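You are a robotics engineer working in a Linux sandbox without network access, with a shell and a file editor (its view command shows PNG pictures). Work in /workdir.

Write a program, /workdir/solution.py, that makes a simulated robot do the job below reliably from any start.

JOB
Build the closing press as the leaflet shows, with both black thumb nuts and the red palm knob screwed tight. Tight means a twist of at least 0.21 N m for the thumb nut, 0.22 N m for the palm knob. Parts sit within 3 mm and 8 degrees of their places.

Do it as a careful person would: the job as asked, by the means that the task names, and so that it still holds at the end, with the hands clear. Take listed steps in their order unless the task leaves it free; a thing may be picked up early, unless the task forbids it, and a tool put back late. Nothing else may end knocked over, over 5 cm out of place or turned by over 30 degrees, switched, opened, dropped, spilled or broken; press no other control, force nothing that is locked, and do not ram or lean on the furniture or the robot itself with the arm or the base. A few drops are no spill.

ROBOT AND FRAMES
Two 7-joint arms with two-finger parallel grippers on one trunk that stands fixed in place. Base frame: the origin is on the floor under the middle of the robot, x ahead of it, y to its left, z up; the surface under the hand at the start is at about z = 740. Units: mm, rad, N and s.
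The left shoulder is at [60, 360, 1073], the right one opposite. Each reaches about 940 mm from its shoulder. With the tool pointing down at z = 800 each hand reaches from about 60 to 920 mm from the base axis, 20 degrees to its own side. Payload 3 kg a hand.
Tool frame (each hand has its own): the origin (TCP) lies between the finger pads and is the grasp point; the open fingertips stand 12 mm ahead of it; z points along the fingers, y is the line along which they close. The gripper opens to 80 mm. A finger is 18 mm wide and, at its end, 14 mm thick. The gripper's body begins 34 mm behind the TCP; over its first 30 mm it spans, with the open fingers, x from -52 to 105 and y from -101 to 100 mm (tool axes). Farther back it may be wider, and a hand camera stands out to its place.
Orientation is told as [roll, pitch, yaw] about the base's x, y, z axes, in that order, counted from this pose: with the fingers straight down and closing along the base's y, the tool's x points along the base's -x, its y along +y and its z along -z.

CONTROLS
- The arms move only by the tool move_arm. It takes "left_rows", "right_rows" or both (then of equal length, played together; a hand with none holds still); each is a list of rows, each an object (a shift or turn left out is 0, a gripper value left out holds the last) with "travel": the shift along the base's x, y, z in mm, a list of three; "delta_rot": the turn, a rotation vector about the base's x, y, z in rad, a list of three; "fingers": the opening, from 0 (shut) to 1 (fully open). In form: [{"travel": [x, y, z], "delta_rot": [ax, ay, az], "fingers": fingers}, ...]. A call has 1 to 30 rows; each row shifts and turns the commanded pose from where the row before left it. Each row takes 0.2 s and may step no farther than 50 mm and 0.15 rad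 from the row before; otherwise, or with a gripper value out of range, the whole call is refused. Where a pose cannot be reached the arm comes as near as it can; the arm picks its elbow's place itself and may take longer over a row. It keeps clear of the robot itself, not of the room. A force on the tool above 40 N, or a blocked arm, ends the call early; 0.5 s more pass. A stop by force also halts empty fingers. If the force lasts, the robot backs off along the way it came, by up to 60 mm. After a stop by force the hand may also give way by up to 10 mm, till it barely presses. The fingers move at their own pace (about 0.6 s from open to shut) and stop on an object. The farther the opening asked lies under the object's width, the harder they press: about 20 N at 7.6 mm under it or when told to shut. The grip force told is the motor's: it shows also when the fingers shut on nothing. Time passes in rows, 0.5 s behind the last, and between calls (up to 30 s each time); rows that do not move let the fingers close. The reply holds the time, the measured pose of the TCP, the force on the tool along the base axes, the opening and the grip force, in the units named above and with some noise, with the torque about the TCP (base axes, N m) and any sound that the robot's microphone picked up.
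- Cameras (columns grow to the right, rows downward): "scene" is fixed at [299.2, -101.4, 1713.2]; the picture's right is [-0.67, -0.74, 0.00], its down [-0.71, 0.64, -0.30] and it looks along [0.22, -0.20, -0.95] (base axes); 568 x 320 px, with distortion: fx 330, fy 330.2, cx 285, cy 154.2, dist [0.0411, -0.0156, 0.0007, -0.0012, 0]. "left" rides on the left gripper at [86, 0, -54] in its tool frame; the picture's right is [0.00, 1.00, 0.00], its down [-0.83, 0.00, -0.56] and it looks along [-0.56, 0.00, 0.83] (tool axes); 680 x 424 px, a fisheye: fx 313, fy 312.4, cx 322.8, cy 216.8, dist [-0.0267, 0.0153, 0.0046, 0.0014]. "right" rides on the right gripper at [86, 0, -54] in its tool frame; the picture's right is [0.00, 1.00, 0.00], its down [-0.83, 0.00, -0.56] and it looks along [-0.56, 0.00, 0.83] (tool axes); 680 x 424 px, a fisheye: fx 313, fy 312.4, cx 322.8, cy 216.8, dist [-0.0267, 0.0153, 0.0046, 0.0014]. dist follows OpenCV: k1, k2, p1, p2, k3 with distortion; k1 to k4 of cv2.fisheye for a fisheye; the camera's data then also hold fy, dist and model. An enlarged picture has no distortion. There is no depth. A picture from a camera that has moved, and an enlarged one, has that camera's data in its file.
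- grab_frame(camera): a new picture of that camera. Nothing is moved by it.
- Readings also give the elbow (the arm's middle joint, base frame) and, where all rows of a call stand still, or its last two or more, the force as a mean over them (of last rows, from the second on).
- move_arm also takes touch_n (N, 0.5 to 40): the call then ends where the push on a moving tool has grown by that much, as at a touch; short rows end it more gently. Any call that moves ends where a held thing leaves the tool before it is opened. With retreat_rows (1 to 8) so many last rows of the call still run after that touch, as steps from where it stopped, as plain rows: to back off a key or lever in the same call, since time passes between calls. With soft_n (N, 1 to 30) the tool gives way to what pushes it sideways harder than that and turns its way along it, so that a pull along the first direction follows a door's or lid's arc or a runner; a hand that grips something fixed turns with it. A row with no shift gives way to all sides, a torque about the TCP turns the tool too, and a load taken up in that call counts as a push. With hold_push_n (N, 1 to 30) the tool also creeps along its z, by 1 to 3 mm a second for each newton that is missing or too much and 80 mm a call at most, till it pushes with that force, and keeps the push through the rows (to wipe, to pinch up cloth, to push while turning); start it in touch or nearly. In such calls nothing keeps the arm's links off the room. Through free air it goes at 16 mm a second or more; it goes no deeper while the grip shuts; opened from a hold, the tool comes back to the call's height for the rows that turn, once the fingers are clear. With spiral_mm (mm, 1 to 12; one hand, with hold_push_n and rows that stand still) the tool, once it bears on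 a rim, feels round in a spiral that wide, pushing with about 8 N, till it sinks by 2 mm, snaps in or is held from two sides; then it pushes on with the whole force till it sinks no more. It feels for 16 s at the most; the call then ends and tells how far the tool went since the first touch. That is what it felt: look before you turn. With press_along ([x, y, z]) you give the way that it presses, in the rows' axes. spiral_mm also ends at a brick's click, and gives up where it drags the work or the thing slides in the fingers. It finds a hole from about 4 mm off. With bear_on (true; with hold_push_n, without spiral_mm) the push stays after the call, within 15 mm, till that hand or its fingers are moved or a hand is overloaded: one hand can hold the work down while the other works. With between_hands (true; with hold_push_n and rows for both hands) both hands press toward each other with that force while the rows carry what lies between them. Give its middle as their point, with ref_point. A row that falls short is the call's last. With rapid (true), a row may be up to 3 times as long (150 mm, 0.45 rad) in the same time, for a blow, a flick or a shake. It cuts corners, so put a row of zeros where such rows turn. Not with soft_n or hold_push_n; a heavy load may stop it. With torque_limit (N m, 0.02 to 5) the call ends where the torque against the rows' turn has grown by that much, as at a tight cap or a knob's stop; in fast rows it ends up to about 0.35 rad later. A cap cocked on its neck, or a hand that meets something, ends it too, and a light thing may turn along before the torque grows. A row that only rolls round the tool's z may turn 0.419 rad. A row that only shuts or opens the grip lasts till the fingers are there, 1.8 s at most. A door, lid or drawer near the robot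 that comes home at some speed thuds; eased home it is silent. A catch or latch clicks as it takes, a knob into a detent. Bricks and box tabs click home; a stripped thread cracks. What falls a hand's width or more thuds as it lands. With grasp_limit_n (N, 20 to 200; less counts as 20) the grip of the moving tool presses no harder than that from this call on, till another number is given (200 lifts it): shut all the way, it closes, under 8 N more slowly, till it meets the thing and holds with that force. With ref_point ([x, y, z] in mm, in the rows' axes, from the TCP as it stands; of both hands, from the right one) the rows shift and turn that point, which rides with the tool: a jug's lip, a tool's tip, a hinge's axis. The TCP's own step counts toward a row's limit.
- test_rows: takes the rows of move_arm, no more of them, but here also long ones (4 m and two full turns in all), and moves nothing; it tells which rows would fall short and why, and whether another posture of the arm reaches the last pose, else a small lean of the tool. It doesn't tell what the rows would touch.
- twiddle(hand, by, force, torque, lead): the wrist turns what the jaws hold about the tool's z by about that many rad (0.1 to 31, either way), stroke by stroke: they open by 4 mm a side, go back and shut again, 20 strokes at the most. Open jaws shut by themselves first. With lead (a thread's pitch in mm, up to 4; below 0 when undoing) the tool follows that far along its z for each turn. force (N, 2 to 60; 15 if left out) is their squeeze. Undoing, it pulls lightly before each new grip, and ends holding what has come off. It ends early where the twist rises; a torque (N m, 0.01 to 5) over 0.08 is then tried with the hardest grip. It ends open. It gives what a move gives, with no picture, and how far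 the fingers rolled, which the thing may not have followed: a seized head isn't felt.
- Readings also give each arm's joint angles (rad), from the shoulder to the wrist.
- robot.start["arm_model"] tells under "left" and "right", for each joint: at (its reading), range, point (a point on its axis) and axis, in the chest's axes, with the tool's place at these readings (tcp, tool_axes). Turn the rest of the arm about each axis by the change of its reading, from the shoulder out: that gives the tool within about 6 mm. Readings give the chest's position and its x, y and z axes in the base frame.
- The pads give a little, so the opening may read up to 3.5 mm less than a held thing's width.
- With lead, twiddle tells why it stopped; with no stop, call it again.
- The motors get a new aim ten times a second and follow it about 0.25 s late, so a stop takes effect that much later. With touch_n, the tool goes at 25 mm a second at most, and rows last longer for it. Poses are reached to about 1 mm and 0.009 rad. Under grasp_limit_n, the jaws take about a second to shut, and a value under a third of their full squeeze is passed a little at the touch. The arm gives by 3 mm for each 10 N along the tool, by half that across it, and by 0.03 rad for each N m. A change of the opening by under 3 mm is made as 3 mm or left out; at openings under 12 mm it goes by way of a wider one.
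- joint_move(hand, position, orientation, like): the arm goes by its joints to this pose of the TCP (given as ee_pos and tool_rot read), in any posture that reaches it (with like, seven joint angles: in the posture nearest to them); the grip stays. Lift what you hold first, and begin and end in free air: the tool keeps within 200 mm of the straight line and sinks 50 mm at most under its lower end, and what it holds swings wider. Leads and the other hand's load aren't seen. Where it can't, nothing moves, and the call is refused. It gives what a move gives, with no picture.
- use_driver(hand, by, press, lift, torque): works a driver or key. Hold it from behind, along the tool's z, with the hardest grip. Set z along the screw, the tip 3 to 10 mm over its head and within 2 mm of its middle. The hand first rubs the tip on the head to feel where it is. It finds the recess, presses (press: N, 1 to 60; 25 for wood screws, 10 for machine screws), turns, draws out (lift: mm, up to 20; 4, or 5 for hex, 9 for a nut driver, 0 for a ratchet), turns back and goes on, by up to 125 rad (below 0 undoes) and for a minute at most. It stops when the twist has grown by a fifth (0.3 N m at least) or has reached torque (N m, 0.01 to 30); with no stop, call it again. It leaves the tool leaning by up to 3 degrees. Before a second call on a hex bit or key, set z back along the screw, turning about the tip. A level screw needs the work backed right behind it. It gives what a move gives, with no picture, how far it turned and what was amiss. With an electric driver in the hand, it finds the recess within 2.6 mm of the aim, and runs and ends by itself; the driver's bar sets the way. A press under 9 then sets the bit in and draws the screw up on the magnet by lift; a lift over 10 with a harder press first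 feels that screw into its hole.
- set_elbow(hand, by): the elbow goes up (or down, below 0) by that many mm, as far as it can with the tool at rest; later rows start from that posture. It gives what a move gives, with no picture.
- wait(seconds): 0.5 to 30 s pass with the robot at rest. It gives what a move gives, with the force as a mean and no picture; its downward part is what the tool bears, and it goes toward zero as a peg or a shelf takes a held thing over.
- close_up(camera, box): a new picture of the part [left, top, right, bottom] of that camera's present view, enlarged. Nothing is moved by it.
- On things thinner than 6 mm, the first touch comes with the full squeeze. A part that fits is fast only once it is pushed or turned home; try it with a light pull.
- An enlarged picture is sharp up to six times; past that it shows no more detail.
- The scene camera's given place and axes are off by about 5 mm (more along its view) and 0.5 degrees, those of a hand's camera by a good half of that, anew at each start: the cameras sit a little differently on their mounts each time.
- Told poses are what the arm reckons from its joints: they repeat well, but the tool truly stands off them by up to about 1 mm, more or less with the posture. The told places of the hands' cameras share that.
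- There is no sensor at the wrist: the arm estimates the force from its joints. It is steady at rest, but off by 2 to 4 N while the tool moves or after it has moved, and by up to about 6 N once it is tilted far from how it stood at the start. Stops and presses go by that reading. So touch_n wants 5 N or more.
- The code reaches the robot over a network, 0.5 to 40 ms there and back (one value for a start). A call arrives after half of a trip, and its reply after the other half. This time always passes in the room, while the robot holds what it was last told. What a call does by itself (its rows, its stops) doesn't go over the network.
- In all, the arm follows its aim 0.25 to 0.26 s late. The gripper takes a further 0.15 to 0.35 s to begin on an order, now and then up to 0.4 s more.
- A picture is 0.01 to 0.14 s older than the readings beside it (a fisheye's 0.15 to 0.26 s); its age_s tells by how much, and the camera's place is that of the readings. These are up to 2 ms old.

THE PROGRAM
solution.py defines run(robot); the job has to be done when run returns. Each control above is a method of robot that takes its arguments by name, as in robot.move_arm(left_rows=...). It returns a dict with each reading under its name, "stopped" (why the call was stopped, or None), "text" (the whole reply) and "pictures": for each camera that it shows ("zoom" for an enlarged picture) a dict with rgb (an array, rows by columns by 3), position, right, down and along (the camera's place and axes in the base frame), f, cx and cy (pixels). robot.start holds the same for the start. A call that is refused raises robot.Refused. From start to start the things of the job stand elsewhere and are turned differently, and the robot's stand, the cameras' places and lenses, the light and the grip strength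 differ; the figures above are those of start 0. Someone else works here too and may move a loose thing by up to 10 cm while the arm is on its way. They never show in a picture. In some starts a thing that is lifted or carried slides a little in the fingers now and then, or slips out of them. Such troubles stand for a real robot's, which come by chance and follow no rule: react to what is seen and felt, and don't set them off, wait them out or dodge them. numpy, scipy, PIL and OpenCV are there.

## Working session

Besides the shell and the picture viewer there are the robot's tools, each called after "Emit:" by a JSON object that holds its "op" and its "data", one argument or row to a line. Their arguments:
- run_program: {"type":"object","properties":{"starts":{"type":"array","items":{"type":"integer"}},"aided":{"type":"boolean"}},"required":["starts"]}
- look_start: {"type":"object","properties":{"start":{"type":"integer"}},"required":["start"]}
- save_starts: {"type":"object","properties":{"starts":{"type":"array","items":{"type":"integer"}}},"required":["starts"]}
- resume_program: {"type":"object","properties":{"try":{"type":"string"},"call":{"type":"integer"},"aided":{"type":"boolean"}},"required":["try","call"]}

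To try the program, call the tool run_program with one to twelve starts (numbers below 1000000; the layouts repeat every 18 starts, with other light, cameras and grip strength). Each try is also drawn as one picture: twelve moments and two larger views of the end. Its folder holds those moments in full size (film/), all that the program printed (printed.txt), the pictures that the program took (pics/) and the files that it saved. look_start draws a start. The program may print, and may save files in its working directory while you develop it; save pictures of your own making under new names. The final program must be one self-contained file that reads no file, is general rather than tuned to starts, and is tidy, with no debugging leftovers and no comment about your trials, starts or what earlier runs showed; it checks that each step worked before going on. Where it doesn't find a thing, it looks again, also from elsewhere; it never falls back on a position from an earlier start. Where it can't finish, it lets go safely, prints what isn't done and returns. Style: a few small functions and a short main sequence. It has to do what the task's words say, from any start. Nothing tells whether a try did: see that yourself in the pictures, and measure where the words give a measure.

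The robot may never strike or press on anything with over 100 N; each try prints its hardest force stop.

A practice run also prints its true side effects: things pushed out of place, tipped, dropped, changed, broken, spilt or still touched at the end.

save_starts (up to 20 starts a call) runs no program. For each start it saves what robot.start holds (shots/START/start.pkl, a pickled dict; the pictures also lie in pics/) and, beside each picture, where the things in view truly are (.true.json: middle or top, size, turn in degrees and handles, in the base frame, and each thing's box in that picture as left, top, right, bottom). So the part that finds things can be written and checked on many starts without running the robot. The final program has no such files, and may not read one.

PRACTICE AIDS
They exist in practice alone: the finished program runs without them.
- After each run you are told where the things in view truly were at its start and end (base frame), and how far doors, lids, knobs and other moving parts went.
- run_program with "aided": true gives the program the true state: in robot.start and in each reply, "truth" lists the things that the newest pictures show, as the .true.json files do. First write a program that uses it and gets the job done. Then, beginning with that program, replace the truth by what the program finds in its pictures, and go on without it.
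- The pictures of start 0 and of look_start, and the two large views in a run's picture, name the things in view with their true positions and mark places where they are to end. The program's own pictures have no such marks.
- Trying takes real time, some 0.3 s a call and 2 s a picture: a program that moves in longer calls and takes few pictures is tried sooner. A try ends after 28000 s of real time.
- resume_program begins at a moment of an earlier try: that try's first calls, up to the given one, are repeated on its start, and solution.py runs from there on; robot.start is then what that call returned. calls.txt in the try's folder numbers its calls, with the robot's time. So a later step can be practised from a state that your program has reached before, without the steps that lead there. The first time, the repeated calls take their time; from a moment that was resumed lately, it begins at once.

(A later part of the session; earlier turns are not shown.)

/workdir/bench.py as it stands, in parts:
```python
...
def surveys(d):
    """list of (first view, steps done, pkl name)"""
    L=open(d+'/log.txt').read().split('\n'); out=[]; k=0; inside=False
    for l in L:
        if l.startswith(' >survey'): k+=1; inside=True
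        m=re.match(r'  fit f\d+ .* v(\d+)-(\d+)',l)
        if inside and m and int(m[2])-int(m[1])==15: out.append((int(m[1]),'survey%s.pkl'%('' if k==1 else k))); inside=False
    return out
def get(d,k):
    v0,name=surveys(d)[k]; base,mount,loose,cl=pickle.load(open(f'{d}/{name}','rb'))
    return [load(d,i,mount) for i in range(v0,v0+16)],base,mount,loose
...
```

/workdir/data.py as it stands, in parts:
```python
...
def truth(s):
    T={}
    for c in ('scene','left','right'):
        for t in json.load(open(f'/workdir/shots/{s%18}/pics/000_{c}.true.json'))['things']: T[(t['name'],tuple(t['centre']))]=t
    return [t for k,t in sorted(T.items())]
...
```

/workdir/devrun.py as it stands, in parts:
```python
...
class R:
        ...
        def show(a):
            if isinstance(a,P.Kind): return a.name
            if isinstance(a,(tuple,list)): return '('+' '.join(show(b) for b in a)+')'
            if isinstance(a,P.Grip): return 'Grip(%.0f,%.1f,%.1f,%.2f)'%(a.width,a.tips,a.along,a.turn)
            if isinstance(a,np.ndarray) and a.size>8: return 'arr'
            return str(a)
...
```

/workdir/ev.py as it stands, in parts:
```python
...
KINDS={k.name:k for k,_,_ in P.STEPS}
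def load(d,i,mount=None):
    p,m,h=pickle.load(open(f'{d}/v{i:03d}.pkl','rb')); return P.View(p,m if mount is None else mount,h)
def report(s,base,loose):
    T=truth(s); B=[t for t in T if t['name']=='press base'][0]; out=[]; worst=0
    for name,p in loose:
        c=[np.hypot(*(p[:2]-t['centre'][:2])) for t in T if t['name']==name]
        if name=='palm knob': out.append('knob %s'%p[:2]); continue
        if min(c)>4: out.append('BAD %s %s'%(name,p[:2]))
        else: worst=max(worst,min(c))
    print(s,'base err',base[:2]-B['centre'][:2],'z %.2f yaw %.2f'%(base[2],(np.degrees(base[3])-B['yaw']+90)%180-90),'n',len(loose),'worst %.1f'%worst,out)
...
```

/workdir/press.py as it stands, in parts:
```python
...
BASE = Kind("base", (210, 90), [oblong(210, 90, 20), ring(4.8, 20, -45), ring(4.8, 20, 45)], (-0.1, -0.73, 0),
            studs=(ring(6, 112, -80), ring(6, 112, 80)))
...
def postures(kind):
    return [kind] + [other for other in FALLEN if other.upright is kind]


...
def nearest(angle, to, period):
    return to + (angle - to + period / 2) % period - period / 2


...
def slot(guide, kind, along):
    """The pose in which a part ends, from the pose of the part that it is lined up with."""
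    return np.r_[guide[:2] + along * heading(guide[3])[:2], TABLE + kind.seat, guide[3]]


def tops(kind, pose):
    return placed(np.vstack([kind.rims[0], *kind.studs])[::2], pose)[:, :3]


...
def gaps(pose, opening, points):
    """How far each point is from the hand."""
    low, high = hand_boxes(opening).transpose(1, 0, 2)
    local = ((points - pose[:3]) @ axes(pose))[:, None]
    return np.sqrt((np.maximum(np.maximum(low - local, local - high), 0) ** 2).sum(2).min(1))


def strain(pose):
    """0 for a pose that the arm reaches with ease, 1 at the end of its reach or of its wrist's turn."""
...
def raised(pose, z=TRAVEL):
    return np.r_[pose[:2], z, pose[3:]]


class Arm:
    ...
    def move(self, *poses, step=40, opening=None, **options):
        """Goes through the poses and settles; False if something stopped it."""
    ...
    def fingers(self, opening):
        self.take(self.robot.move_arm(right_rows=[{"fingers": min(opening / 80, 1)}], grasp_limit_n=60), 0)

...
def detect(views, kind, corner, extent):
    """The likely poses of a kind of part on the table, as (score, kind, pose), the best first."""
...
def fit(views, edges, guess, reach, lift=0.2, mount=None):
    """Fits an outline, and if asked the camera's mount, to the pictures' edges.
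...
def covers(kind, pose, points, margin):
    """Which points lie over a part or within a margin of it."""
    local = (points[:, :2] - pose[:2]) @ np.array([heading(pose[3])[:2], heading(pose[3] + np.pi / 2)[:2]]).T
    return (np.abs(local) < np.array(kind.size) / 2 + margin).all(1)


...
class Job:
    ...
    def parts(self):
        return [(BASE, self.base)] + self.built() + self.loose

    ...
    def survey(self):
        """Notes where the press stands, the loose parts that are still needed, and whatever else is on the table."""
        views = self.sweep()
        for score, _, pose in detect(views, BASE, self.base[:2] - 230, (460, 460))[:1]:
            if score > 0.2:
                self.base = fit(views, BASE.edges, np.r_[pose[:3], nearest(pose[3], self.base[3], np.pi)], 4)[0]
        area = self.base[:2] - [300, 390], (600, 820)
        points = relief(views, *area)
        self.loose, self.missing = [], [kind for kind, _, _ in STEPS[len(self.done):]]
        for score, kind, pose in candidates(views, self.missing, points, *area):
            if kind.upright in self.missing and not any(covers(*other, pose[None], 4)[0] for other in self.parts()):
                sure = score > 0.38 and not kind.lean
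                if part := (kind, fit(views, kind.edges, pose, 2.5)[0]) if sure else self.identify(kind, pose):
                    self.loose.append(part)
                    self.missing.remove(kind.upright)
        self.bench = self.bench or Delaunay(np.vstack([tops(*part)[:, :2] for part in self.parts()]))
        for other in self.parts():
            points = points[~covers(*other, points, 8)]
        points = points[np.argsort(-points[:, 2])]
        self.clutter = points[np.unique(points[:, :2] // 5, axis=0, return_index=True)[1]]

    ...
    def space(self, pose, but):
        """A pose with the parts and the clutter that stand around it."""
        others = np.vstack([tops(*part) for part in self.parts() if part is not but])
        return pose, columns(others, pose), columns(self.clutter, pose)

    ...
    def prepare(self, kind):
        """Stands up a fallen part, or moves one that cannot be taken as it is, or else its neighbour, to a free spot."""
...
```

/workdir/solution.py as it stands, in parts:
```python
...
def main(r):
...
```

```bash
cd /workdir && cat devrun.py && echo ------- && cat bench.py && echo ------ && cat simplan.py && echo ----- && cat sol_drop.py && echo ---- && cat lg.py tr.py
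```

```text
# dev wrapper: logs everything that press.py does
import sys,os,time,pickle,traceback
import numpy as np
np.set_printoptions(precision=2,suppress=True,linewidth=200)
class R:
    def __init__(s,robot): s.r=robot; s.start=robot.start; s.Refused=robot.Refused; s.n=0; s.t=0; s.last=robot.start
    def __getattr__(s,name):
        f=getattr(s.r,name)
        def g(**k):
            try: o=f(**k)
            except s.Refused as e: print('   REFUSED',name,e); raise
            s.n+=1; s.t=o.get('time_s',s.t)
            if name in('move_arm','twiddle','wait','joint_move','set_elbow') and 'right_ee_pos' in o:
                s.last=o
                kk={a:b for a,b in k.items() if 'rows' not in a and a!='hand'}
                extra={a:b for a,b in o.items() if not a.startswith(('left_','right_','chest')) and a not in('text','pictures','time_s','stopped','truth')}
                print('   #%d t%.0f %s%s%s -> %s rot%s F%s T%s op%.1f gf%.0f el%s %s %s'%(s.n,s.t,name[:5],len(k.get('right_rows',[])),kk or '',np.array(o['right_ee_pos']),np.array(o['right_tool_rot']),np.round(o['right_ft_force'],0),np.array(o['right_torque']),o['right_opening'],o['right_grip_force'],np.round(o['right_elbow']),o['stopped'] or '',extra or ''))
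            elif name=='test_rows' and 'every row' not in o['text']: print('   #%d test_rows'%s.n,o['text'][:200].replace('\n',' '))
            return o
        return g
def instrument(P,robot,held_pics=True):
    sys.stdout=open('log.txt','w',buffering=1)
    r=R(robot); n=[0]; V0=P.View.__init__
    def vi(s,picture,mount,hidden):
        pickle.dump((picture,mount,hidden),open('v%03d.pkl'%n[0],'wb')); s.n=n[0]; n[0]+=1; V0(s,picture,mount,hidden)
    P.View.__init__=vi
    f0=P.fit; nf=[0]
    def fit(views,edges,guess,reach,*a,**k):
        o=f0(views,edges,guess,reach,*a,**k)
        name=[q.name for q in vars(P).values() if isinstance(q,P.Kind) and q.edges is edges] or ['?']
        pickle.dump(([v.n for v in views],name[0],edges,guess,reach,a,k,o),open('f%03d.pkl'%nf[0],'wb'))
        print('  fit f%03d'%nf[0],name[0],'v%d-%d'%(views[0].n,views[-1].n),o[0][:4],'d',(o[0][:4]-guess)*[1,1,1,57.3],'q %.2f'%o[1]); nf[0]+=1; return o
    P.fit=fit
    m0=P.measure
    def measure(views,kind,guess,reach,*a,**k):
        P.fit=f0
        try:
            o=m0(views,kind,guess,reach,*a,**k); p=f0(views,kind.edges,guess,reach,*a,**k)[0]
            q=[f0([v],kind.edges,p,1.2)[1] for v in views]
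        finally: P.fit=fit
        pickle.dump(([v.n for v in views],kind.name,kind.edges,guess,reach,a,k,(p,np.mean(q))),open('f%03d.pkl'%nf[0],'wb'))
        print('  meas f%03d'%nf[0],kind.name,'v%d-%d'%(views[0].n,views[-1].n),p,'d',(p-guess)*[1,1,1,57.3],'q',np.array(q),'NONE' if o is None else ''); nf[0]+=1; return o
    P.measure=measure
    def wrap(name):
        m=getattr(P.Job,name)
        def show(a):
            if isinstance(a,P.Kind): return a.name
            if isinstance(a,(tuple,list)): return '('+' '.join(show(b) for b in a)+')'
            if isinstance(a,P.Grip): return 'Grip(%.0f,%.1f,%.1f,%.2f)'%(a.width,a.tips,a.along,a.turn)
            if isinstance(a,np.ndarray) and a.size>8: return 'arr'
            return str(a)
        def w(s,*a,**k):
            print(('STEP' if name=='build_in' else ' >'+name),'t%.0f #%d'%(r.t,r.n),show(a)); t=time.process_time()
            try: o=m(s,*a,**k)
            except P.Failed as e: print(' FAILED',name,e); raise
            if o is not None or name=='plan': print(' <'+name,show(o),'cpu %.1f'%(time.process_time()-t))
            if name=='survey':
                pickle.dump((s.base,s.mount,[(k.name,p) for k,p in s.loose],s.clutter),open('survey%s.pkl'%('' if s.surveys==1 else s.surveys),'wb'))
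            return o
        setattr(P.Job,name,w)
    for name in 'find_base survey plan take set_down make_room measure_place lower screw seated build_in'.split():
        if hasattr(P.Job,name): wrap(name)
    if held_pics:
        c0=P.Job.check_grip; nh=[0]
        def cg(s,kind,grip):
            pic=r.close_up(camera='right',box=[173,124,473,424])['pictures']['zoom']
            pickle.dump((pic,s.mount,kind.name,(grip.width,grip.tips,grip.along,grip.turn),s.arm.pose,s.arm.tool,s.arm.opening,r.t),open('h%03d.pkl'%nh[0],'wb'))
            print('  held h%03d'%nh[0],kind.name,s.arm.opening); nh[0]+=1
            return c0(s,kind,grip)
        P.Job.check_grip=cg
    return r
def main(P,robot,**k):
    r=instrument(P,robot,**k)
    try: P.run(r); print('END t%.0f'%r.t)
    except Exception: print('CRASH',traceback.format_exc()); raise

def probe(P,job,kind):
    """loosening torque curve"""
    a=job.arm; r=job.robot
    a.fingers(0); T=[]
    for i in range(14):
        o=r.r.move_arm(right_rows=[{"delta_rot":[0,0,0.02 if i else 0]},{},{}]); r.n+=1
        T.append((o['right_tool_rot'][2],o['right_torque'][2]))
    a.take(o); T=np.array(T); print('PROBE',kind.name,'gf',o['right_grip_force'],'op',o['right_opening'],'ang',(np.unwrap(T[:,0])-T[0,0]).round(3).tolist(),'T',T[:,1].tolist())
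    a.take(r.twiddle(hand="right",by=31,force=20,torque=P.TWIST,lead=1.25))
-------
# survey datasets: (dir, view numbers, base, mount, truth things or None)
from ev import *
import re,os
def surveys(d):
    """list of (first view, steps done, pkl name)"""
    L=open(d+'/log.txt').read().split('\n'); out=[]; k=0; inside=False
    for l in L:
        if l.startswith(' >survey'): k+=1; inside=True
        m=re.match(r'  fit f\d+ .* v(\d+)-(\d+)',l)
        if inside and m and int(m[2])-int(m[1])==15: out.append((int(m[1]),'survey%s.pkl'%('' if k==1 else k))); inside=False
    return out
def get(d,k):
    v0,name=surveys(d)[k]; base,mount,loose,cl=pickle.load(open(f'{d}/{name}','rb'))
    return [load(d,i,mount) for i in range(v0,v0+16)],base,mount,loose
def fallen(d): return pickle.load(open(d+'/dropped.pkl','rb'))[1]
------
# offline check of the planner on all layouts (true part poses, clutter from surveys where there is one)
from ev import *
import time
class A:
    def reaches(s,*p): return True
CL={}
for d in sorted(glob.glob('runs/*/survey.pkl')): CL[int(d.split('start')[1].split('/')[0])%18]=pickle.load(open(d,'rb'))
for s in map(int,sys.argv[1:]):
    j=P.Job.__new__(P.Job); j.arm=A(); j.done=[]; T=truth(s)
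    ps=lambda t:np.array([*t['centre'][:2],740,np.radians(t['yaw'])])
    j.base=ps([t for t in T if t['name']=='press base'][0]); j.loose=[(KINDS[t['name']],ps(t)) for t in T if t['name'] in KINDS]
    j.clutter=CL[s][3] if s in CL else np.zeros((0,3))
    if s in CL: j.loose+=[(P.KNOB,p) for n,p in CL[s][2] if n=='palm knob']
    j.bench=P.Delaunay(np.vstack([P.tops(*p)[:,:2] for p in j.loose]))
    out=[]; t0=time.time()
    def take(part,grip,hand): j.loose=[o for o in j.loose if o is not part]; out.append('MOVE %s t%.2f'%(part[0].name,hand[4])); return grip
    j.take=take; j.set_down=lambda h,o:out.append('to %s'%h[:2])
    for k,g,al in P.STEPS[:16 if s in CL else 15]:
        goal=P.slot(j.base,k,al)+[0,0,k.let_go-k.seat,0]
        try:
            for _ in range(3):
                plan=j.plan([p for p in j.loose if p[0] is k],goal)
                if plan: break
                j.make_room(k)
            part,grip,a,b=plan; oth=j.obstacles(part)
            r=[]
            for h,q in((a,part[1]),(b,goal)):
                c=P.columns(oth,q); r.append(P.gaps(h,grip.opening,c[c[:,2]>q[2]+grip.tips-1]).min(initial=99))
            st=max(P.strain(a),P.strain(b))
            if abs(a[4])>0.2 or r[0]<7 or r[1]<3.5 or st>0.6 or (grip is not k.grips[0] and k is not P.BLOCK): out.append('%s g%d t%.2f room %.0f/%.0f str %.1f/%.1f'%(k.name.split()[-1],k.grips.index(grip),a[4],*r,P.strain(a),P.strain(b)))
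            j.loose=[o for o in j.loose if o is not part]
        except (P.Failed,TypeError) as e: out.append('FAIL '+k.name)
        j.done.append((k,g,al))
    print(s,'%.0fs'%(time.time()-t0),'; '.join(out),flush=True)
-----
# dev: drop parts on purpose, to collect pictures of fallen parts with their true poses
import sys; sys.path.insert(0,'/workdir'); sys.dont_write_bytecode=True
import press as P, devrun, pickle, numpy as np, traceback
def run(robot):
    r=devrun.instrument(P,robot,held_pics=False)
    try: main(r)
    except Exception: print('CRASH',traceback.format_exc())
def main(r):
    rng=np.random.default_rng(int(abs(r.start['pictures']['scene']['position'][0])*1000))
    P.park_left(r); job=P.Job(r); job.find_base(); job.survey(); arm=job.arm
    dropped=[]
    for kind in (P.PIN,P.PUNCH,P.SPRING,P.COLLAR,P.NEST,P.NUT,P.KNOB):
        parts=[p for p in job.loose if p[0] is kind]
        if not parts: continue
        part=parts[rng.integers(len(parts))]
        plan=job.plan([part],part[1])
        if not plan: continue
        rise0=arm.rise
        n=int(rng.integers(1,5))
        def rise():
            h=arm.aim.copy(); up=P.raised(h,h[2]+40+20*n); t=up.copy(); t[4]+=rng.uniform(0.35,0.6)*(-1 if h[4]>0.2 or P.strain(t+[0,0,0,0,0.5])>0.7 else 1)
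            arm.move(up,t); arm.fingers(plan[1].width+12)
        arm.rise=rise
        try: job.take(*plan[:3])
        except P.Failed as e: print('x',e)
        arm.rise=rise0; job.load=[]; arm.rise()
        dropped.append((kind.name,part[1],n))
    T={}
    def note(o):
        for t in o.get('truth',[]) if isinstance(o.get('truth',[]),list) else o['truth'].get('things',[]): T[(t['name'],tuple(np.round(np.array(t['centre'])/6)))]=t
    g0=r.r.grab_frame
    class G:
        def __getattr__(s,n): return getattr(robot0,n)
        def grab_frame(s,**k):
            o=g0(**k)
            try: note(o)
            except Exception: print('TRUTH?',repr(o.get('truth'))[:600])
            return o
    robot0=r.r; r.r=G()
    arm.fingers(30)
    job.survey(); job.survey()
    pickle.dump((dropped,list(T.values())),open('dropped.pkl','wb'))
    close=[]
    for name,pose,n in dropped:
        c=[np.array(t['centre']) for t in T.values() if t['name']==name]
        at=min(c,key=lambda q:np.linalg.norm(q[:2]-pose[:2])) if c else pose[:3]
        b=np.arctan2(*(at-P.SHOULDER)[1::-1])
        for yaw in (b+0.3,b+1.5):
            hand=np.r_[at[:2]+70*P.heading(yaw)[:2],885,yaw,0.3]
            if P.strain(hand)>1 or P.gaps(hand,30,job.obstacles(None)).min()<8: continue
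            arm.move(P.raised(hand),hand)
            v=job.look(); z=job.look((P.KNOB,np.r_[at[:2],720,0])); close.append((name,at,v.n,z.n)); arm.rise()
    pickle.dump(close,open('close.pkl','wb')); print('END')
----
import sys,re
# compact log: lg.py dir first_step last_step
L=open(sys.argv[1]+'/log.txt').read().split('\n'); a,b=int(sys.argv[2]),int(sys.argv[3]); n=-1
for l in L:
    if l.startswith('STEP'): n+=1
    if a<=n<=b:
        if re.match(r'   #\d+ t\d+ move_\d+ ->',l) and 'stopped' not in l and len(sys.argv)<5: continue
        l=re.sub(r"""["']right joints allow a turn about the tool's z of["']: \[[^]]*\],? ?""",'',l).replace('{}','')
        l=re.sub(r' rot\[[^]]*\]| el\[[^]]*\]|; the commanded pose is now the measured one| \(right hand\)','',l); l=re.sub(r' +',' ',l)
        if l.startswith((' held',' >plan',' >take',' >measure',' <measure',' >seated')): continue
        print(l[:int(sys.argv[5]) if len(sys.argv)>5 else 260])
import sys,re
# context before each TROUBLE
for d in sys.argv[2:]:
  L=[l for l in open(d+'/log.txt').read().split('\n') if not l.startswith((' FAILED',' >',' <take',' <meas'))]; print('==',d)
  for i,l in enumerate(L):
    if l.startswith(('TROUBLE','NOT SEATED')) and 'was found' not in l:
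        j=max(k for k in range(i) if L[k].startswith('STEP'))
        for l in [L[j]]+L[max(j+1,i-int(sys.argv[1])):i+1]:
            l=re.sub(r"""\{["']right joints.*""",'',l); l=re.sub(r' el\[[^]]*\]| T\[[^]]*\]|: the force on the tool changed.*| \(right hand\)','',l); print(re.sub(r' +',' ',l)[:150])
```

```bash
cd /workdir && cat ev.py && cat data.py && python - <<'E'
import re
s=open('devrun.py').read()
s=s.replace("""name=[q.name for q in vars(P).values() if isinstance(q,P.Kind) and q.edges is edges] or ['?']""","""name=[q.name for q in list(vars(P).values())+P.FALLEN if isinstance(q,P.Kind) and q.edges is edges] or ['?']""")
s=s.replace("'find_base survey plan take set_down make_room measure_place lower screw seated build_in'","'find_base survey identify hollow plan take set_down put_back shift prepare jog measure_place lower screw seated build_in'")
s=s.replace("""if o is not None or name=='plan': print""","""if o is not None or name in('plan','identify'): print""")
s=s.replace("""            if name=='survey':
""","""            if name=='survey':
                print(' loose',show(s.loose)); print(' missing',show(s.missing))
""")
open('devrun.py','w').write(s)
E
python -c "import press" && ls runs | tail -40; df -h . | tail -1
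```

```text
import sys,glob,importlib
from data import *
import press as P
KINDS={k.name:k for k,_,_ in P.STEPS}
def load(d,i,mount=None):
    p,m,h=pickle.load(open(f'{d}/v{i:03d}.pkl','rb')); return P.View(p,m if mount is None else mount,h)
def report(s,base,loose):
    T=truth(s); B=[t for t in T if t['name']=='press base'][0]; out=[]; worst=0
    for name,p in loose:
        c=[np.hypot(*(p[:2]-t['centre'][:2])) for t in T if t['name']==name]
        if name=='palm knob': out.append('knob %s'%p[:2]); continue
        if min(c)>4: out.append('BAD %s %s'%(name,p[:2]))
        else: worst=max(worst,min(c))
    print(s,'base err',base[:2]-B['centre'][:2],'z %.2f yaw %.2f'%(base[2],(np.degrees(base[3])-B['yaw']+90)%180-90),'n',len(loose),'worst %.1f'%worst,out)
if __name__=='__main__':
    ims=[]
    for d in sorted(glob.glob('runs/012_*')):
        s=int(d.split('start')[1]); base,mount,loose,cl=pickle.load(open(d+'/survey.pkl','rb'))
        report(s,base,loose); print('    mount',mount*[1,1,1,1e3,1e3,1e3],len(cl))
        C=[load(d,i,mount) for i in range(3,9)]
        per=np.array([P.fit([v],P.BASE.edges,base,1.5)[0]-base for v in C]); print('    per view',(per*[1,1,1,57.3]).T[[0,1,3]].round(1).tolist())
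        im=np.zeros((300,410,3),np.uint8); o=base[:2]-[300,390]
        col=cv2.applyColorMap(np.clip((cl[:,2]-740)*255/140,0,255).astype(np.uint8),cv2.COLORMAP_TURBO)[:,0]
        for q,c in zip(cl,col): cv2.circle(im,tuple(((q[:2]-o)/2).astype(int)[::-1].tolist()),1,c.tolist(),-1)
        for name,p in loose+[('base',base)]:
            for q in P.tops(KINDS.get(name,P.BASE),p): cv2.circle(im,tuple(((q[:2]-o)/2).astype(int)[::-1].tolist()),0,(255,255,255),-1)
        ims.append(im)
    ims.append(0*ims[0])
    cv2.imwrite('pics/t.png',np.vstack([np.hstack(ims[3*i:3*i+3]) for i in range(3)]))
import pickle,json,glob,numpy as np,cv2
np.set_printoptions(precision=2,suppress=True,linewidth=170)
S11=[2,7,9,12,13,16,21,22,23,32,33,26]
def truth(s):
    T={}
    for c in ('scene','left','right'):
        for t in json.load(open(f'/workdir/shots/{s%18}/pics/000_{c}.true.json'))['things']: T[(t['name'],tuple(t['centre']))]=t
    return [t for k,t in sorted(T.items())]
def pk(s,n,run='011'): return pickle.load(open(f'/workdir/runs/{run}_start{s}/{n}.pkl','rb'))
def gam(im,g=0.7): return (255*(np.clip(im,0,255)/255.)**g).astype(np.uint8)
012_start38
012_start41
012_start43
012_start44
012_start45
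012_start46
012_start48
012_start49
013_start55
013_start57
013_start59
013_start61
014_start54
014_start56
014_start58
014_start60
014_start62
014_start64
014_start65
014_start66
014_start67
014_start68
015_start100
015_start101
015_start102
015_start103
015_start104
015_start105
015_start106
015_start107
015_start108
015_start109
016_start110
016_start111
016_start112
016_start113
016_start114
016_start115
016_start116
016_start117
/dev/vda        252G   11G   71G  13% /
```

```bash
cd /workdir && cat > offsurvey.py <<'E'
# offline: run the new survey on stored sweeps (identify is stubbed and logged)
from bench import *
import time
def stepsdone(d,k):
    L=open(d+'/log.txt').read().split('\n'); n=-1; c=-1
    for l in L:
        if l.startswith('STEP'): n+=1
        if l.startswith(' >survey'):
            c+=1
            if c==k: return max(n,0)
for a in sys.argv[1:]:
    d='runs/'+a
    s=int(d.split('start')[1])
    for k in range(len(surveys(d)))[:3]:
        try: views,base,mount,loose=get(d,k)
        except Exception as e: print(d,k,e); continue
        j=P.Job.__new__(P.Job); j.base=base.copy(); j.bench=None; j.done=P.STEPS[:stepsdone(d,k)]; j.sweep=lambda:views
        asked=[]
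        def identify(kind,pose):
            asked.append((kind.name,pose[:2].round().tolist()))
            T=[t for t in truth(s) if t['name']==kind.name and np.hypot(*(pose[:2]-t['centre'][:2]))<4]
            return (kind,pose) if T else None
        j.identify=identify; t=time.time(); j.survey()
        print(a,k,'done',len(j.done),'base d',(j.base-base)*[1,1,1,57.3],'loose',len(j.loose),'missing',[m.name for m in j.missing],'clutter',len(j.clutter),'%.0fs'%(time.time()-t))
        print('    asked',len(asked),asked[:12]); 
        report(s,j.base,[(k_.name,p) for k_,p in j.loose])
E
python offsurvey.py 014_start54 014_start56 014_start58 014_start62 014_start67 2>&1 | cut -c1-600
```

```text
014_start54 0 done 0 base d [ 0.68  0.14 -0.1   0.13] loose 16 missing [] clutter 2229 39s
    asked 1 [('locating pin', [364.0, -259.0])]
54 base err [ 0.75 -0.32] z 739.88 yaw 0.05 n 16 worst 1.8 ['knob [ 481.61 -593.86]']
014_start54 1 done 6 base d [ 0.11 -0.72 -0.13  0.22] loose 10 missing [] clutter 2289 28s
    asked 0 []
54 base err [ 0.27 -0.36] z 739.87 yaw 0.19 n 10 worst 1.7 ['knob [ 481.6  -593.82]', 'BAD stop collar [371.09 -37.18]']
014_start54 2 done 8 base d [1.   0.13 0.03 0.1 ] loose 8 missing [] clutter 2296 26s
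    asked 1 [('fallen return spring', [695.0, -585.0])]
54 base err [1.23 0.2 ] z 740.03 yaw 0.08 n 8 worst 2.5 ['knob [ 482.31 -593.34]']
014_start56 0 done 0 base d [ 0.58 -0.46 -0.07  0.13] loose 15 missing ['palm knob'] clutter 2581 42s
    asked 2 [('palm knob', [230.0, -487.0]), ('palm knob', [218.0, -486.0])]
56 base err [0.24 0.04] z 739.93 yaw 0.13 n 15 worst 1.1 []
014_start56 1 done 13 base d [ 1.22 -0.69 -0.04  0.  ] loose 3 missing [] clutter 2086 19s
    asked 0 []
56 base err [-0.97  0.49] z 739.96 yaw 0.08 n 3 worst 1.7 ['knob [ 226.84 -487.73]']
014_start56 2 done 16 base d [ 0.45  0.06 -0.04  0.06] loose 0 missing [] clutter 2434 6s
    asked 0 []
56 base err [-0.72  0.87] z 739.96 yaw 0.01 n 0 worst 0.0 []
014_start58 0 done 0 base d [ 0.49 -0.86 -0.1   0.1 ] loose 16 missing [] clutter 2160 42s
    asked 0 []
58 base err [ 0.45 -0.99] z 739.90 yaw -0.05 n 16 worst 1.6 ['knob [ 559.16 -494.99]']
014_start62 0 done 0 base d [ 0.43 -0.34 -0.12  0.06] loose 16 missing [] clutter 2232 44s
    asked 1 [('locating pin', [733.0, -58.0])]
62 base err [0.48 1.13] z 739.86 yaw -0.39 n 16 worst 1.7 ['knob [ 626.03 -598.9 ]']
014_start62 1 done 3 base d [-0.27 -1.35 -0.16  0.02] loose 13 missing [] clutter 1995 39s
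    asked 0 []
62 base err [0.3 1.3] z 739.84 yaw -0.37 n 13 worst 1.8 ['knob [ 626.05 -599.06]']
014_start62 2 done 8 base d [ 0.02 -0.44 -0.08  0.05] loose 8 missing [] clutter 2178 25s
    asked 0 []
62 base err [0.29 0.28] z 739.92 yaw -0.38 n 8 worst 0.8 ['knob [ 626.   -599.54]']
014_start67 0 done 0 base d [ 0.51 -1.02 -0.1   0.09] loose 16 missing [] clutter 2164 46s
    asked 1 [('locating pin', [557.0, -436.0])]
67 base err [ 0.05 -1.66] z 739.88 yaw -0.16 n 16 worst 2.7 ['knob [ 596.66 -633.6 ]']
014_start67 1 done 9 base d [-0.3  -1.49 -0.08 -0.08] loose 7 missing [] clutter 1962 24s
    asked 0 []
67 base err [-0.76 -1.71] z 739.92 yaw -0.26 n 7 worst 1.9 ['knob [ 595.9 -633.6]']
014_start67 2 done 10 base d [ 0.76 -1.11 -0.05  0.2 ] loose 6 missing [] clutter 2159 21s
    asked 0 []
67 base err [ 0.29 -1.33] z 739.95 yaw 0.02 n 6 worst 1.4 ['knob [ 596.46 -633.48]']
```

```bash
cd /workdir && python - <<'E'
s=open('press.py').read()
old="""        for score, _, pose in detect(views, BASE, self.base[:2] - 230, (460, 460))[:1]:
            if score > 0.2:
                self.base = fit(views, BASE.edges, np.r_[pose[:3], nearest(pose[3], self.base[3], np.pi)], 4)[0]
"""
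new="""        for score, _, pose in detect(views, BASE, self.base[:2] - 230, (460, 460))[:1]:
            pose = fit(views, BASE.edges, np.r_[pose[:3], nearest(pose[3], self.base[3], np.pi)], 4)[0]
            if score > 0.2 and np.abs((pose - self.base) * [1, 1, 0, 100]).max() > 2.5:
                self.base = pose
"""
assert old in s
open('press.py','w').write(s.replace(old,new))
E
cat > simplan.py <<'E'
# offline check of the planner on all layouts (true part poses, clutter from surveys); FALL=n topples n parts
from ev import *
import time,os
class A:
    def reaches(s,*p): return True
CL={}
for d in sorted(glob.glob('runs/01[2-4]*/survey.pkl')+glob.glob('runs/01[56]*/survey.pkl')): CL[int(d.split('start')[1].split('/')[0])%18]=pickle.load(open(d,'rb'))
FALL=int(os.environ.get('FALL',0))
for s in map(int,sys.argv[1:]):
    rng=np.random.default_rng(s); s0=s; s%=18
    j=P.Job.__new__(P.Job); j.arm=A(); j.done=[]; j.attempt=0; T=truth(s)
    ps=lambda t:np.array([*t['centre'][:2],740,np.radians(t['yaw'])])
    j.base=ps([t for t in T if t['name']=='press base'][0]); j.loose=[(KINDS[t['name']],ps(t)) for t in T if t['name'] in KINDS]
    j.clutter=CL[s][3]
    j.loose+=[(P.KNOB,p) for n,p in CL[s][2] if n=='palm knob']
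    j.bench=P.Delaunay(np.vstack([P.tops(*p)[:,:2] for p in j.parts()]))
    out=[]; t0=time.time()
    def take(part,grip,hand): j.loose=[o for o in j.loose if o is not part]; out.append('MOVE %s t%.2f str%.1f'%(part[0].name,hand[4],P.strain(hand))); return grip
    j.take=take; j.set_down=lambda h:out.append('to t%.2f str%.1f'%(h[4],P.strain(h))); j.identify=lambda k,p:(k,p)
    falls=set(rng.choice([1,2,3,4,5,6,7,8,12,13,15],FALL,replace=False))
    for i,(k,g,al) in enumerate(P.STEPS):
        goal=P.slot(j.base,k,al)+[0,0,k.let_go-k.seat,0]
        if i in falls and any(p[0] is k for p in j.loose):
            part=[p for p in j.loose if p[0] is k][0]; fk=P.postures(k)[1:]; fk=fk[rng.integers(len(fk))]
            j.loose=[o for o in j.loose if o is not part]
            for _ in range(100):
                pose=part[1]+np.r_[rng.normal(0,30,2),0,rng.uniform(0,6.3)]
                pts=np.vstack([P.tops(*o) for o in j.parts()]+[j.clutter])
                if not P.covers(fk,pose,pts,3).any() and not P.covers(P.BASE,j.base,pose[None],0)[0]: break
            j.loose.append((fk,pose)); out.append('[FALL %s]'%fk.name)
        try:
            for _ in range(5):
                plan=j.plan([p for p in j.loose if p[0] is k],k,goal)
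                if plan: break
                j.prepare(k)
            part,grip,a,b=plan
            r=[]
            for h,q in((a,part[1]),(b,goal)):
                c=j.space(q,part)[1]; r.append(P.gaps(h,grip.opening,c[c[:,2]>q[2]+grip.tips-1]).min(initial=99))
            st=max(P.strain(a),P.strain(b))
            if abs(a[4])>0.2 or r[0]<7 or r[1]<3.5 or st>0.6 or (grip is not k.grips[0] and k is not P.BLOCK): out.append('%s g%d t%.2f room %.0f/%.0f str %.1f/%.1f'%(k.name.split()[-1],k.grips.index(grip),a[4],*r,P.strain(a),P.strain(b)))
            j.loose=[o for o in j.loose if o is not part]
        except (P.Failed,TypeError) as e: out.append('FAIL %s %s'%(k.name,e))
        j.done.append((k,g,al))
    print(s0,'%.0fs'%(time.time()-t0),'; '.join(out),flush=True)
E
export OMP_NUM_THREADS=1; (python simplan.py 0 1 2 3 4 5 6 7 8 > /tmp/a.txt 2>&1 & python simplan.py 9 10 11 12 13 14 15 16 17 > /tmp/b.txt 2>&1; wait); cat /tmp/a.txt /tmp/b.txt
```

```text
0 13s nest g0 t0.45 room 16/10 str 0.0/0.0; MOVE lock nest t0.00 str0.0; to t0.00 str0.0
1 14s 
2 18s MOVE die block t0.30 str1.1; to t0.30 str0.0; MOVE die block t0.00 str0.2; to t0.00 str0.0; nest g0 t0.00 room 16/7 str 0.0/0.7; spring g0 t0.45 room 12/5 str 0.0/0.0; spring g0 t0.60 room 21/6 str 0.1/0.0; plate g1 t0.00 room 36/40 str 0.0/0.0; knob g0 t0.45 room 60/99 str 0.5/0.0
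3 14s spring g0 t0.45 room 37/5 str 0.0/0.0; plate g3 t0.00 room 22/48 str 0.0/0.0
4 14s MOVE lock nest t0.00 str0.0; to t0.00 str0.0
5 17s plate g3 t0.00 room 26/48 str 0.0/0.0
6 18s plate g3 t0.00 room 34/48 str 0.0/0.0; nut g0 t-0.30 room 9/13 str 0.0/0.0
7 13s nest g0 t0.00 room 29/7 str 1.1/0.0; plate g3 t0.00 room 23/48 str 0.0/0.0; bar g1 t0.00 room 27/15 str 0.0/0.0
8 14s MOVE lock nest t0.00 str0.0; to t0.00 str0.0; plate g1 t0.00 room 37/40 str 0.0/0.0
9 15s plate g3 t0.00 room 42/48 str 0.0/0.0; bar g1 t0.00 room 42/15 str 0.0/0.0
10 16s block g1 t0.45 room 12/4 str 0.0/0.0; pin g0 t0.30 room 15/7 str 0.0/0.0; nest g0 t0.45 room 71/10 str 0.6/0.0; MOVE lock nest t-0.30 str0.5; to t-0.30 str0.0; plate g3 t0.00 room 21/48 str 0.0/0.0; punch g0 t0.45 room 51/7 str 0.0/0.0
11 16s pin g0 t0.30 room 71/8 str 0.0/0.0; nest g0 t0.45 room 11/10 str 0.0/0.0; plate g1 t0.00 room 48/40 str 0.0/0.0; punch g0 t0.30 room 15/7 str 0.0/0.0; bar g1 t0.00 room 32/15 str 0.0/0.0
12 16s block g1 t0.45 room 82/4 str 0.0/0.0; spring g0 t-0.30 room 59/4 str 0.8/0.0; bar g1 t0.00 room 41/15 str 0.0/0.0
13 14s nest g0 t0.45 room 10/10 str 0.3/0.0; plate g3 t0.00 room 14/48 str 0.0/0.0; nut g0 t-0.30 room 71/13 str 0.1/0.0
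14 15s nest g0 t0.30 room 22/10 str 0.0/0.0; plate g3 t0.00 room 24/48 str 0.0/0.0
15 14s nest g0 t0.30 room 7/10 str 0.0/0.0; plate g3 t0.00 room 21/48 str 0.0/0.0
16 14s MOVE lock nest t-0.30 str0.9; to t-0.30 str0.0; plate g4 t0.00 room 20/55 str 0.0/0.0
17 14s nest g0 t0.45 room 15/10 str 0.0/0.0; spring g0 t0.30 room 22/4 str 0.0/0.0
```

```bash
cd /workdir && export OMP_NUM_THREADS=1 FALL=3; (python simplan.py 18 19 20 21 22 23 24 25 26 > /tmp/a.txt 2>&1 & python simplan.py 27 28 29 30 31 32 33 34 35 > /tmp/b.txt 2>&1; wait); cat /tmp/a.txt /tmp/b.txt | sed -E 's/[a-z]+ g[0-9] t[-0-9.]+ room [0-9/]+ str [0-9./]+;? ?//g'
```

```text
18 14s [FALL fallen lock nest]; MOVE lock nest t0.00 str0.0; to t0.00 str0.0; MOVE fallen lock nest t0.60 str0.0; to t0.60 str0.0; MOVE fallen lock nest t-0.55 str1.2; to t1.02 str0.0; [FALL fallen punch]; MOVE fallen punch t0.15 str0.0; to t0.15 str0.0; MOVE fallen punch t-0.55 str0.0; to t0.93 str0.1
19 11s [FALL fallen lock nest]; MOVE fallen lock nest t0.00 str0.1; to t0.00 str0.0; MOVE fallen lock nest t-0.55 str0.0; to t1.02 str0.0; [FALL fallen stop collar]; MOVE fallen stop collar t0.00 str0.0; to t0.00 str0.6; MOVE fallen stop collar t-0.55 str1.0; to t1.02 str0.0
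20 25s MOVE die block t0.30 str1.1; to t0.30 str0.0; MOVE die block t0.00 str0.2; to t0.00 str0.0; [FALL fallen lock nest]; MOVE fallen lock nest t0.00 str0.0; to t0.00 str0.0; MOVE fallen lock nest t-0.55 str0.1; to t1.02 str0.0; [FALL fallen punch]; MOVE fallen punch t0.00 str0.0; to t0.00 str0.0; MOVE fallen punch t-0.55 str0.1; to t0.93 str0.0; [FALL fallen palm knob]; MOVE fallen palm knob t-0.55 str0.7; to t0.81 str0.0
21 16s [FALL fallen lock nest]; MOVE fallen lock nest t0.15 str0.0; to t0.15 str0.8; MOVE fallen lock nest t-0.55 str0.0; to t1.02 str0.0; [FALL fallen stop collar]; MOVE fallen stop collar t0.30 str0.2; to t0.30 str0.8; MOVE fallen stop collar t0.00 str0.0; to t0.00 str0.0; MOVE fallen stop collar t-0.55 str0.0; to t1.02 str0.0; [FALL fallen return spring]; MOVE fallen return spring t-0.55 str0.6; to t1.02 str0.0; 
22 42s [FALL fallen lock nest]; MOVE ram plate t0.00 str0.0; to t0.00 str0.0; MOVE stop collar t0.00 str0.0; to t0.00 str0.0; MOVE stop collar t0.00 str0.0; to t0.00 str0.0; MOVE stop collar t0.00 str0.0; to t0.00 str0.0; MOVE stop collar t0.00 str0.0; to t0.00 str0.0; FAIL lock nest cannot unpack non-iterable NoneType object; [FALL fallen return spring]; MOVE fallen return spring t-0.55 str0.0; to t1.02 str0.0
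23 22s [FALL fallen locating pin]; MOVE punch t0.15 str0.0; to t0.15 str0.0; MOVE fallen locating pin t0.30 str0.0; to t0.30 str0.0; MOVE fallen locating pin t-0.55 str1.3; to t0.90 str0.0; [FALL fallen stop collar]; MOVE fallen stop collar t0.15 str0.0; to t0.15 str0.0; MOVE fallen stop collar t0.00 str0.0; to t0.00 str0.0; MOVE fallen stop collar t-0.55 str0.0; to t1.02 str0.0; [FALL fallen return spring]; MOVE fallen return spring t0.00 str0.0; to t0.00 str0.0; MOVE fallen return spring t-0.55 str0.0; to t1.02 str0.0; 
24 27s [FALL fallen lock nest]; MOVE punch t0.00 str0.0; to t0.00 str0.0; MOVE punch t0.00 str0.0; to t0.00 str0.0; MOVE punch t0.00 str0.0; to t0.00 str0.0; MOVE punch t0.00 str0.0; to t0.00 str0.0; MOVE punch t0.00 str0.0; to t0.00 str0.0; FAIL lock nest cannot unpack non-iterable NoneType object; [FALL fallen punch]; MOVE fallen punch t-0.55 str0.0; to t0.93 str0.0
25 15s [FALL fallen locating pin]; MOVE punch t0.00 str0.0; to t0.00 str0.0; MOVE lock nest t0.00 str0.1; to t0.00 str0.0; MOVE fallen locating pin t0.00 str0.0; to t0.00 str0.0; MOVE fallen locating pin t-0.55 str1.0; to t0.90 str0.0; [FALL fallen stop collar]; MOVE fallen stop collar t0.00 str0.0; to t0.00 str0.6; MOVE fallen stop collar t-0.55 str1.0; to t1.02 str0.0; [FALL fallen punch]; MOVE fallen punch t0.00 str0.0; to t0.00 str0.0; MOVE fallen punch t-0.55 str0.0; to t0.93 str0.0; 
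26 13s MOVE lock nest t0.00 str0.0; to t0.00 str0.0; [FALL fallen stop collar]; MOVE fallen stop collar t-0.55 str0.8; to t1.02 str0.0; [FALL fallen return spring]; MOVE fallen return spring t0.00 str0.4; to t0.00 str0.0; MOVE fallen return spring t-0.55 str0.6; to t1.02 str0.0; 
27 15s [FALL fallen locating pin]; MOVE fallen locating pin t0.00 str0.0; to t0.00 str0.1; MOVE fallen locating pin t-0.55 str0.5; to t0.90 str0.0; [FALL fallen lock nest]; MOVE fallen lock nest t-0.55 str0.5; to t1.02 str0.0; [FALL fallen return spring]; MOVE fallen return spring t-0.55 str0.8; to t1.02 str0.2; 
28 18s [FALL fallen lock nest]; MOVE lock nest t0.30 str0.5; to t0.30 str0.0; MOVE fallen lock nest t0.30 str0.4; to t0.30 str0.9; MOVE fallen lock nest t-0.55 str0.0; to t1.02 str0.0; [FALL fallen stop collar]; MOVE fallen stop collar t0.00 str0.0; to t0.00 str0.0; MOVE fallen stop collar t-0.55 str1.1; to t1.02 str0.0; [FALL fallen punch]; MOVE fallen punch t0.60 str0.0; to t0.60 str0.6; MOVE fallen punch t-0.55 str0.0; to t0.93 str0.0
29 17s [FALL fallen locating pin]; MOVE fallen locating pin t0.30 str0.0; to t0.30 str0.0; MOVE fallen locating pin t-0.55 str0.0; to t0.90 str0.0; [FALL fallen return spring]; MOVE fallen return spring t-0.55 str1.1; to t1.02 str0.0; [FALL fallen punch]; MOVE fallen punch t-0.55 str0.0; to t0.93 str0.0; 
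30 24s [FALL fallen locating pin]; MOVE fallen locating pin t0.00 str0.0; to t0.00 str0.0; MOVE fallen locating pin t-0.55 str0.0; to t0.90 str0.0; [FALL fallen lock nest]; MOVE fallen lock nest t-0.55 str0.4; to t1.02 str0.6; [FALL fallen punch]; MOVE keeper bar t0.00 str0.0; to t0.00 str0.0; MOVE keeper bar t0.00 str0.0; to t0.00 str0.0; MOVE keeper bar t0.00 str0.0; to t0.00 str0.0; MOVE keeper bar t0.00 str0.0; to t0.00 str0.0; MOVE keeper bar t0.00 str0.0; to t0.00 str0.0; FAIL punch cannot unpack non-iterable NoneType object
31 12s [FALL fallen stop collar]; MOVE fallen stop collar t0.15 str0.0; to t0.15 str0.0; MOVE fallen stop collar t-0.55 str0.0; to t1.02 str0.0; [FALL fallen punch]; MOVE fallen punch t0.30 str0.0; to t0.30 str0.0; MOVE fallen punch t-0.55 str0.0; to t0.93 str0.0
32 24s [FALL fallen locating pin]; MOVE fallen locating pin t-0.55 str0.3; to t0.90 str0.0; [FALL fallen return spring]; MOVE fallen return spring t0.45 str0.5; to t0.45 str0.0; MOVE fallen return spring t0.00 str0.0; to t0.00 str0.0; MOVE fallen return spring t0.00 str0.0; to t0.00 str0.0; MOVE fallen return spring t0.00 str0.0; to t0.00 str0.0; MOVE fallen return spring t0.00 str0.0; to t0.00 str0.0; FAIL return spring cannot unpack non-iterable NoneType object; [FALL fallen punch]; MOVE fallen punch t0.45 str0.0; to t0.45 str0.0; MOVE fallen punch t-0.55 str0.0; to t0.93 str0.0
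33 44s [FALL fallen stop collar]; MOVE fallen stop collar t-0.55 str0.0; to t1.02 str0.0; [FALL fallen return spring]; MOVE ram plate t0.00 str0.0; to t0.00 str0.0; MOVE thumb nut t0.00 str0.0; to t0.00 str0.0; MOVE ram plate t0.00 str0.0; to t0.00 str0.0; MOVE thumb nut t0.00 str0.0; to t0.00 str0.0; MOVE thumb nut t0.00 str0.0; to t0.00 str0.0; FAIL return spring cannot unpack non-iterable NoneType object; [FALL fallen palm knob]; MOVE fallen palm knob t0.00 str0.0; to t0.00 str0.0; MOVE fallen palm knob t-0.55 str0.0; to t0.81 str0.0
34 18s [FALL fallen locating pin]; MOVE fallen locating pin t-0.55 str0.0; to t0.90 str0.2; MOVE lock nest t-0.30 str0.9; to t-0.30 str0.0; [FALL fallen punch]; MOVE keeper bar t0.00 str0.0; to t0.00 str0.0; MOVE keeper bar t0.00 str0.0; to t0.00 str0.0; MOVE keeper bar t0.00 str0.0; to t0.00 str0.0; MOVE keeper bar t0.00 str0.0; to t0.00 str0.0; MOVE keeper bar t0.00 str0.0; to t0.00 str0.0; FAIL punch cannot unpack non-iterable NoneType object
35 13s [FALL fallen locating pin]; MOVE fallen locating pin t-0.55 str0.0; to t0.90 str0.0; [FALL fallen lock nest]; MOVE fallen lock nest t0.00 str0.0; to t0.00 str0.0; MOVE fallen lock nest t-0.55 str0.0; to t1.02 str0.0; [FALL fallen punch]; MOVE fallen punch t-0.55 str0.0; to t0.93 str0.0
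```

```bash
cd /workdir && cat > sol_trouble.py <<'E'
# dev: the whole job, with parts dropped on purpose in some starts and a torque ladder in others
import sys,os; sys.path.insert(0,'/workdir'); sys.dont_write_bytecode=True
import press as P, devrun, numpy as np
S=int(os.getcwd().split('start')[-1].split('/')[0])
DROPS={120:(P.PIN,P.COLLAR),121:(P.NEST,P.PUNCH),122:(P.SPRING,P.KNOB),123:(P.PIN,P.NEST),124:(P.COLLAR,P.PUNCH),125:(P.SPRING,P.NUT),126:(P.NEST,P.BAR)}
LADDER=(58,109,126,127)
def run(robot):
    rng=np.random.default_rng(S); todo=list(DROPS.get(S,())); take0=P.Job.take; screw0=P.Job.screw
    def take(job,part,grip,hand):
        arm=job.arm
        if part[0] in todo:
            todo.remove(part[0]); rise0=arm.rise
            def rise():
                arm.rise=rise0
                h=arm.aim.copy(); up=P.raised(h,h[2]+60); t=up.copy(); t[4]+=rng.uniform(0.5,0.6)*(-1 if h[4]>0.2 or P.strain(t+[0,0,0,0,0.5])>0.7 else 1)
                arm.move(up,t); arm.fingers(grip.width+12); print('DROPPED',part[0].name); arm.fingers(0); arm.move(P.raised(h))
            arm.rise=rise
        return take0(job,part,grip,hand)
    def screw(job,kind,along):
        screw0(job,kind,along)
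        if S in LADDER and along>=0:
            for tq in (0.7,1.0,1.5):
                o=job.arm.take(job.robot.twiddle(hand='right',by=3,force=20,torque=tq,lead=1.25)); print('LADDER',kind.name,tq,o['text'].replace('\n',' | ')[-500:])
    P.Job.take=take; P.Job.screw=screw
    devrun.main(P,robot,held_pics=False)
E
cp sol_trouble.py solution.py; sed -i "s/if l.startswith(('TROUBLE','NOT SEATED')) and 'was found' not in l/if l.startswith('Looking again')/" tr.py
```

```text
(no output)
```

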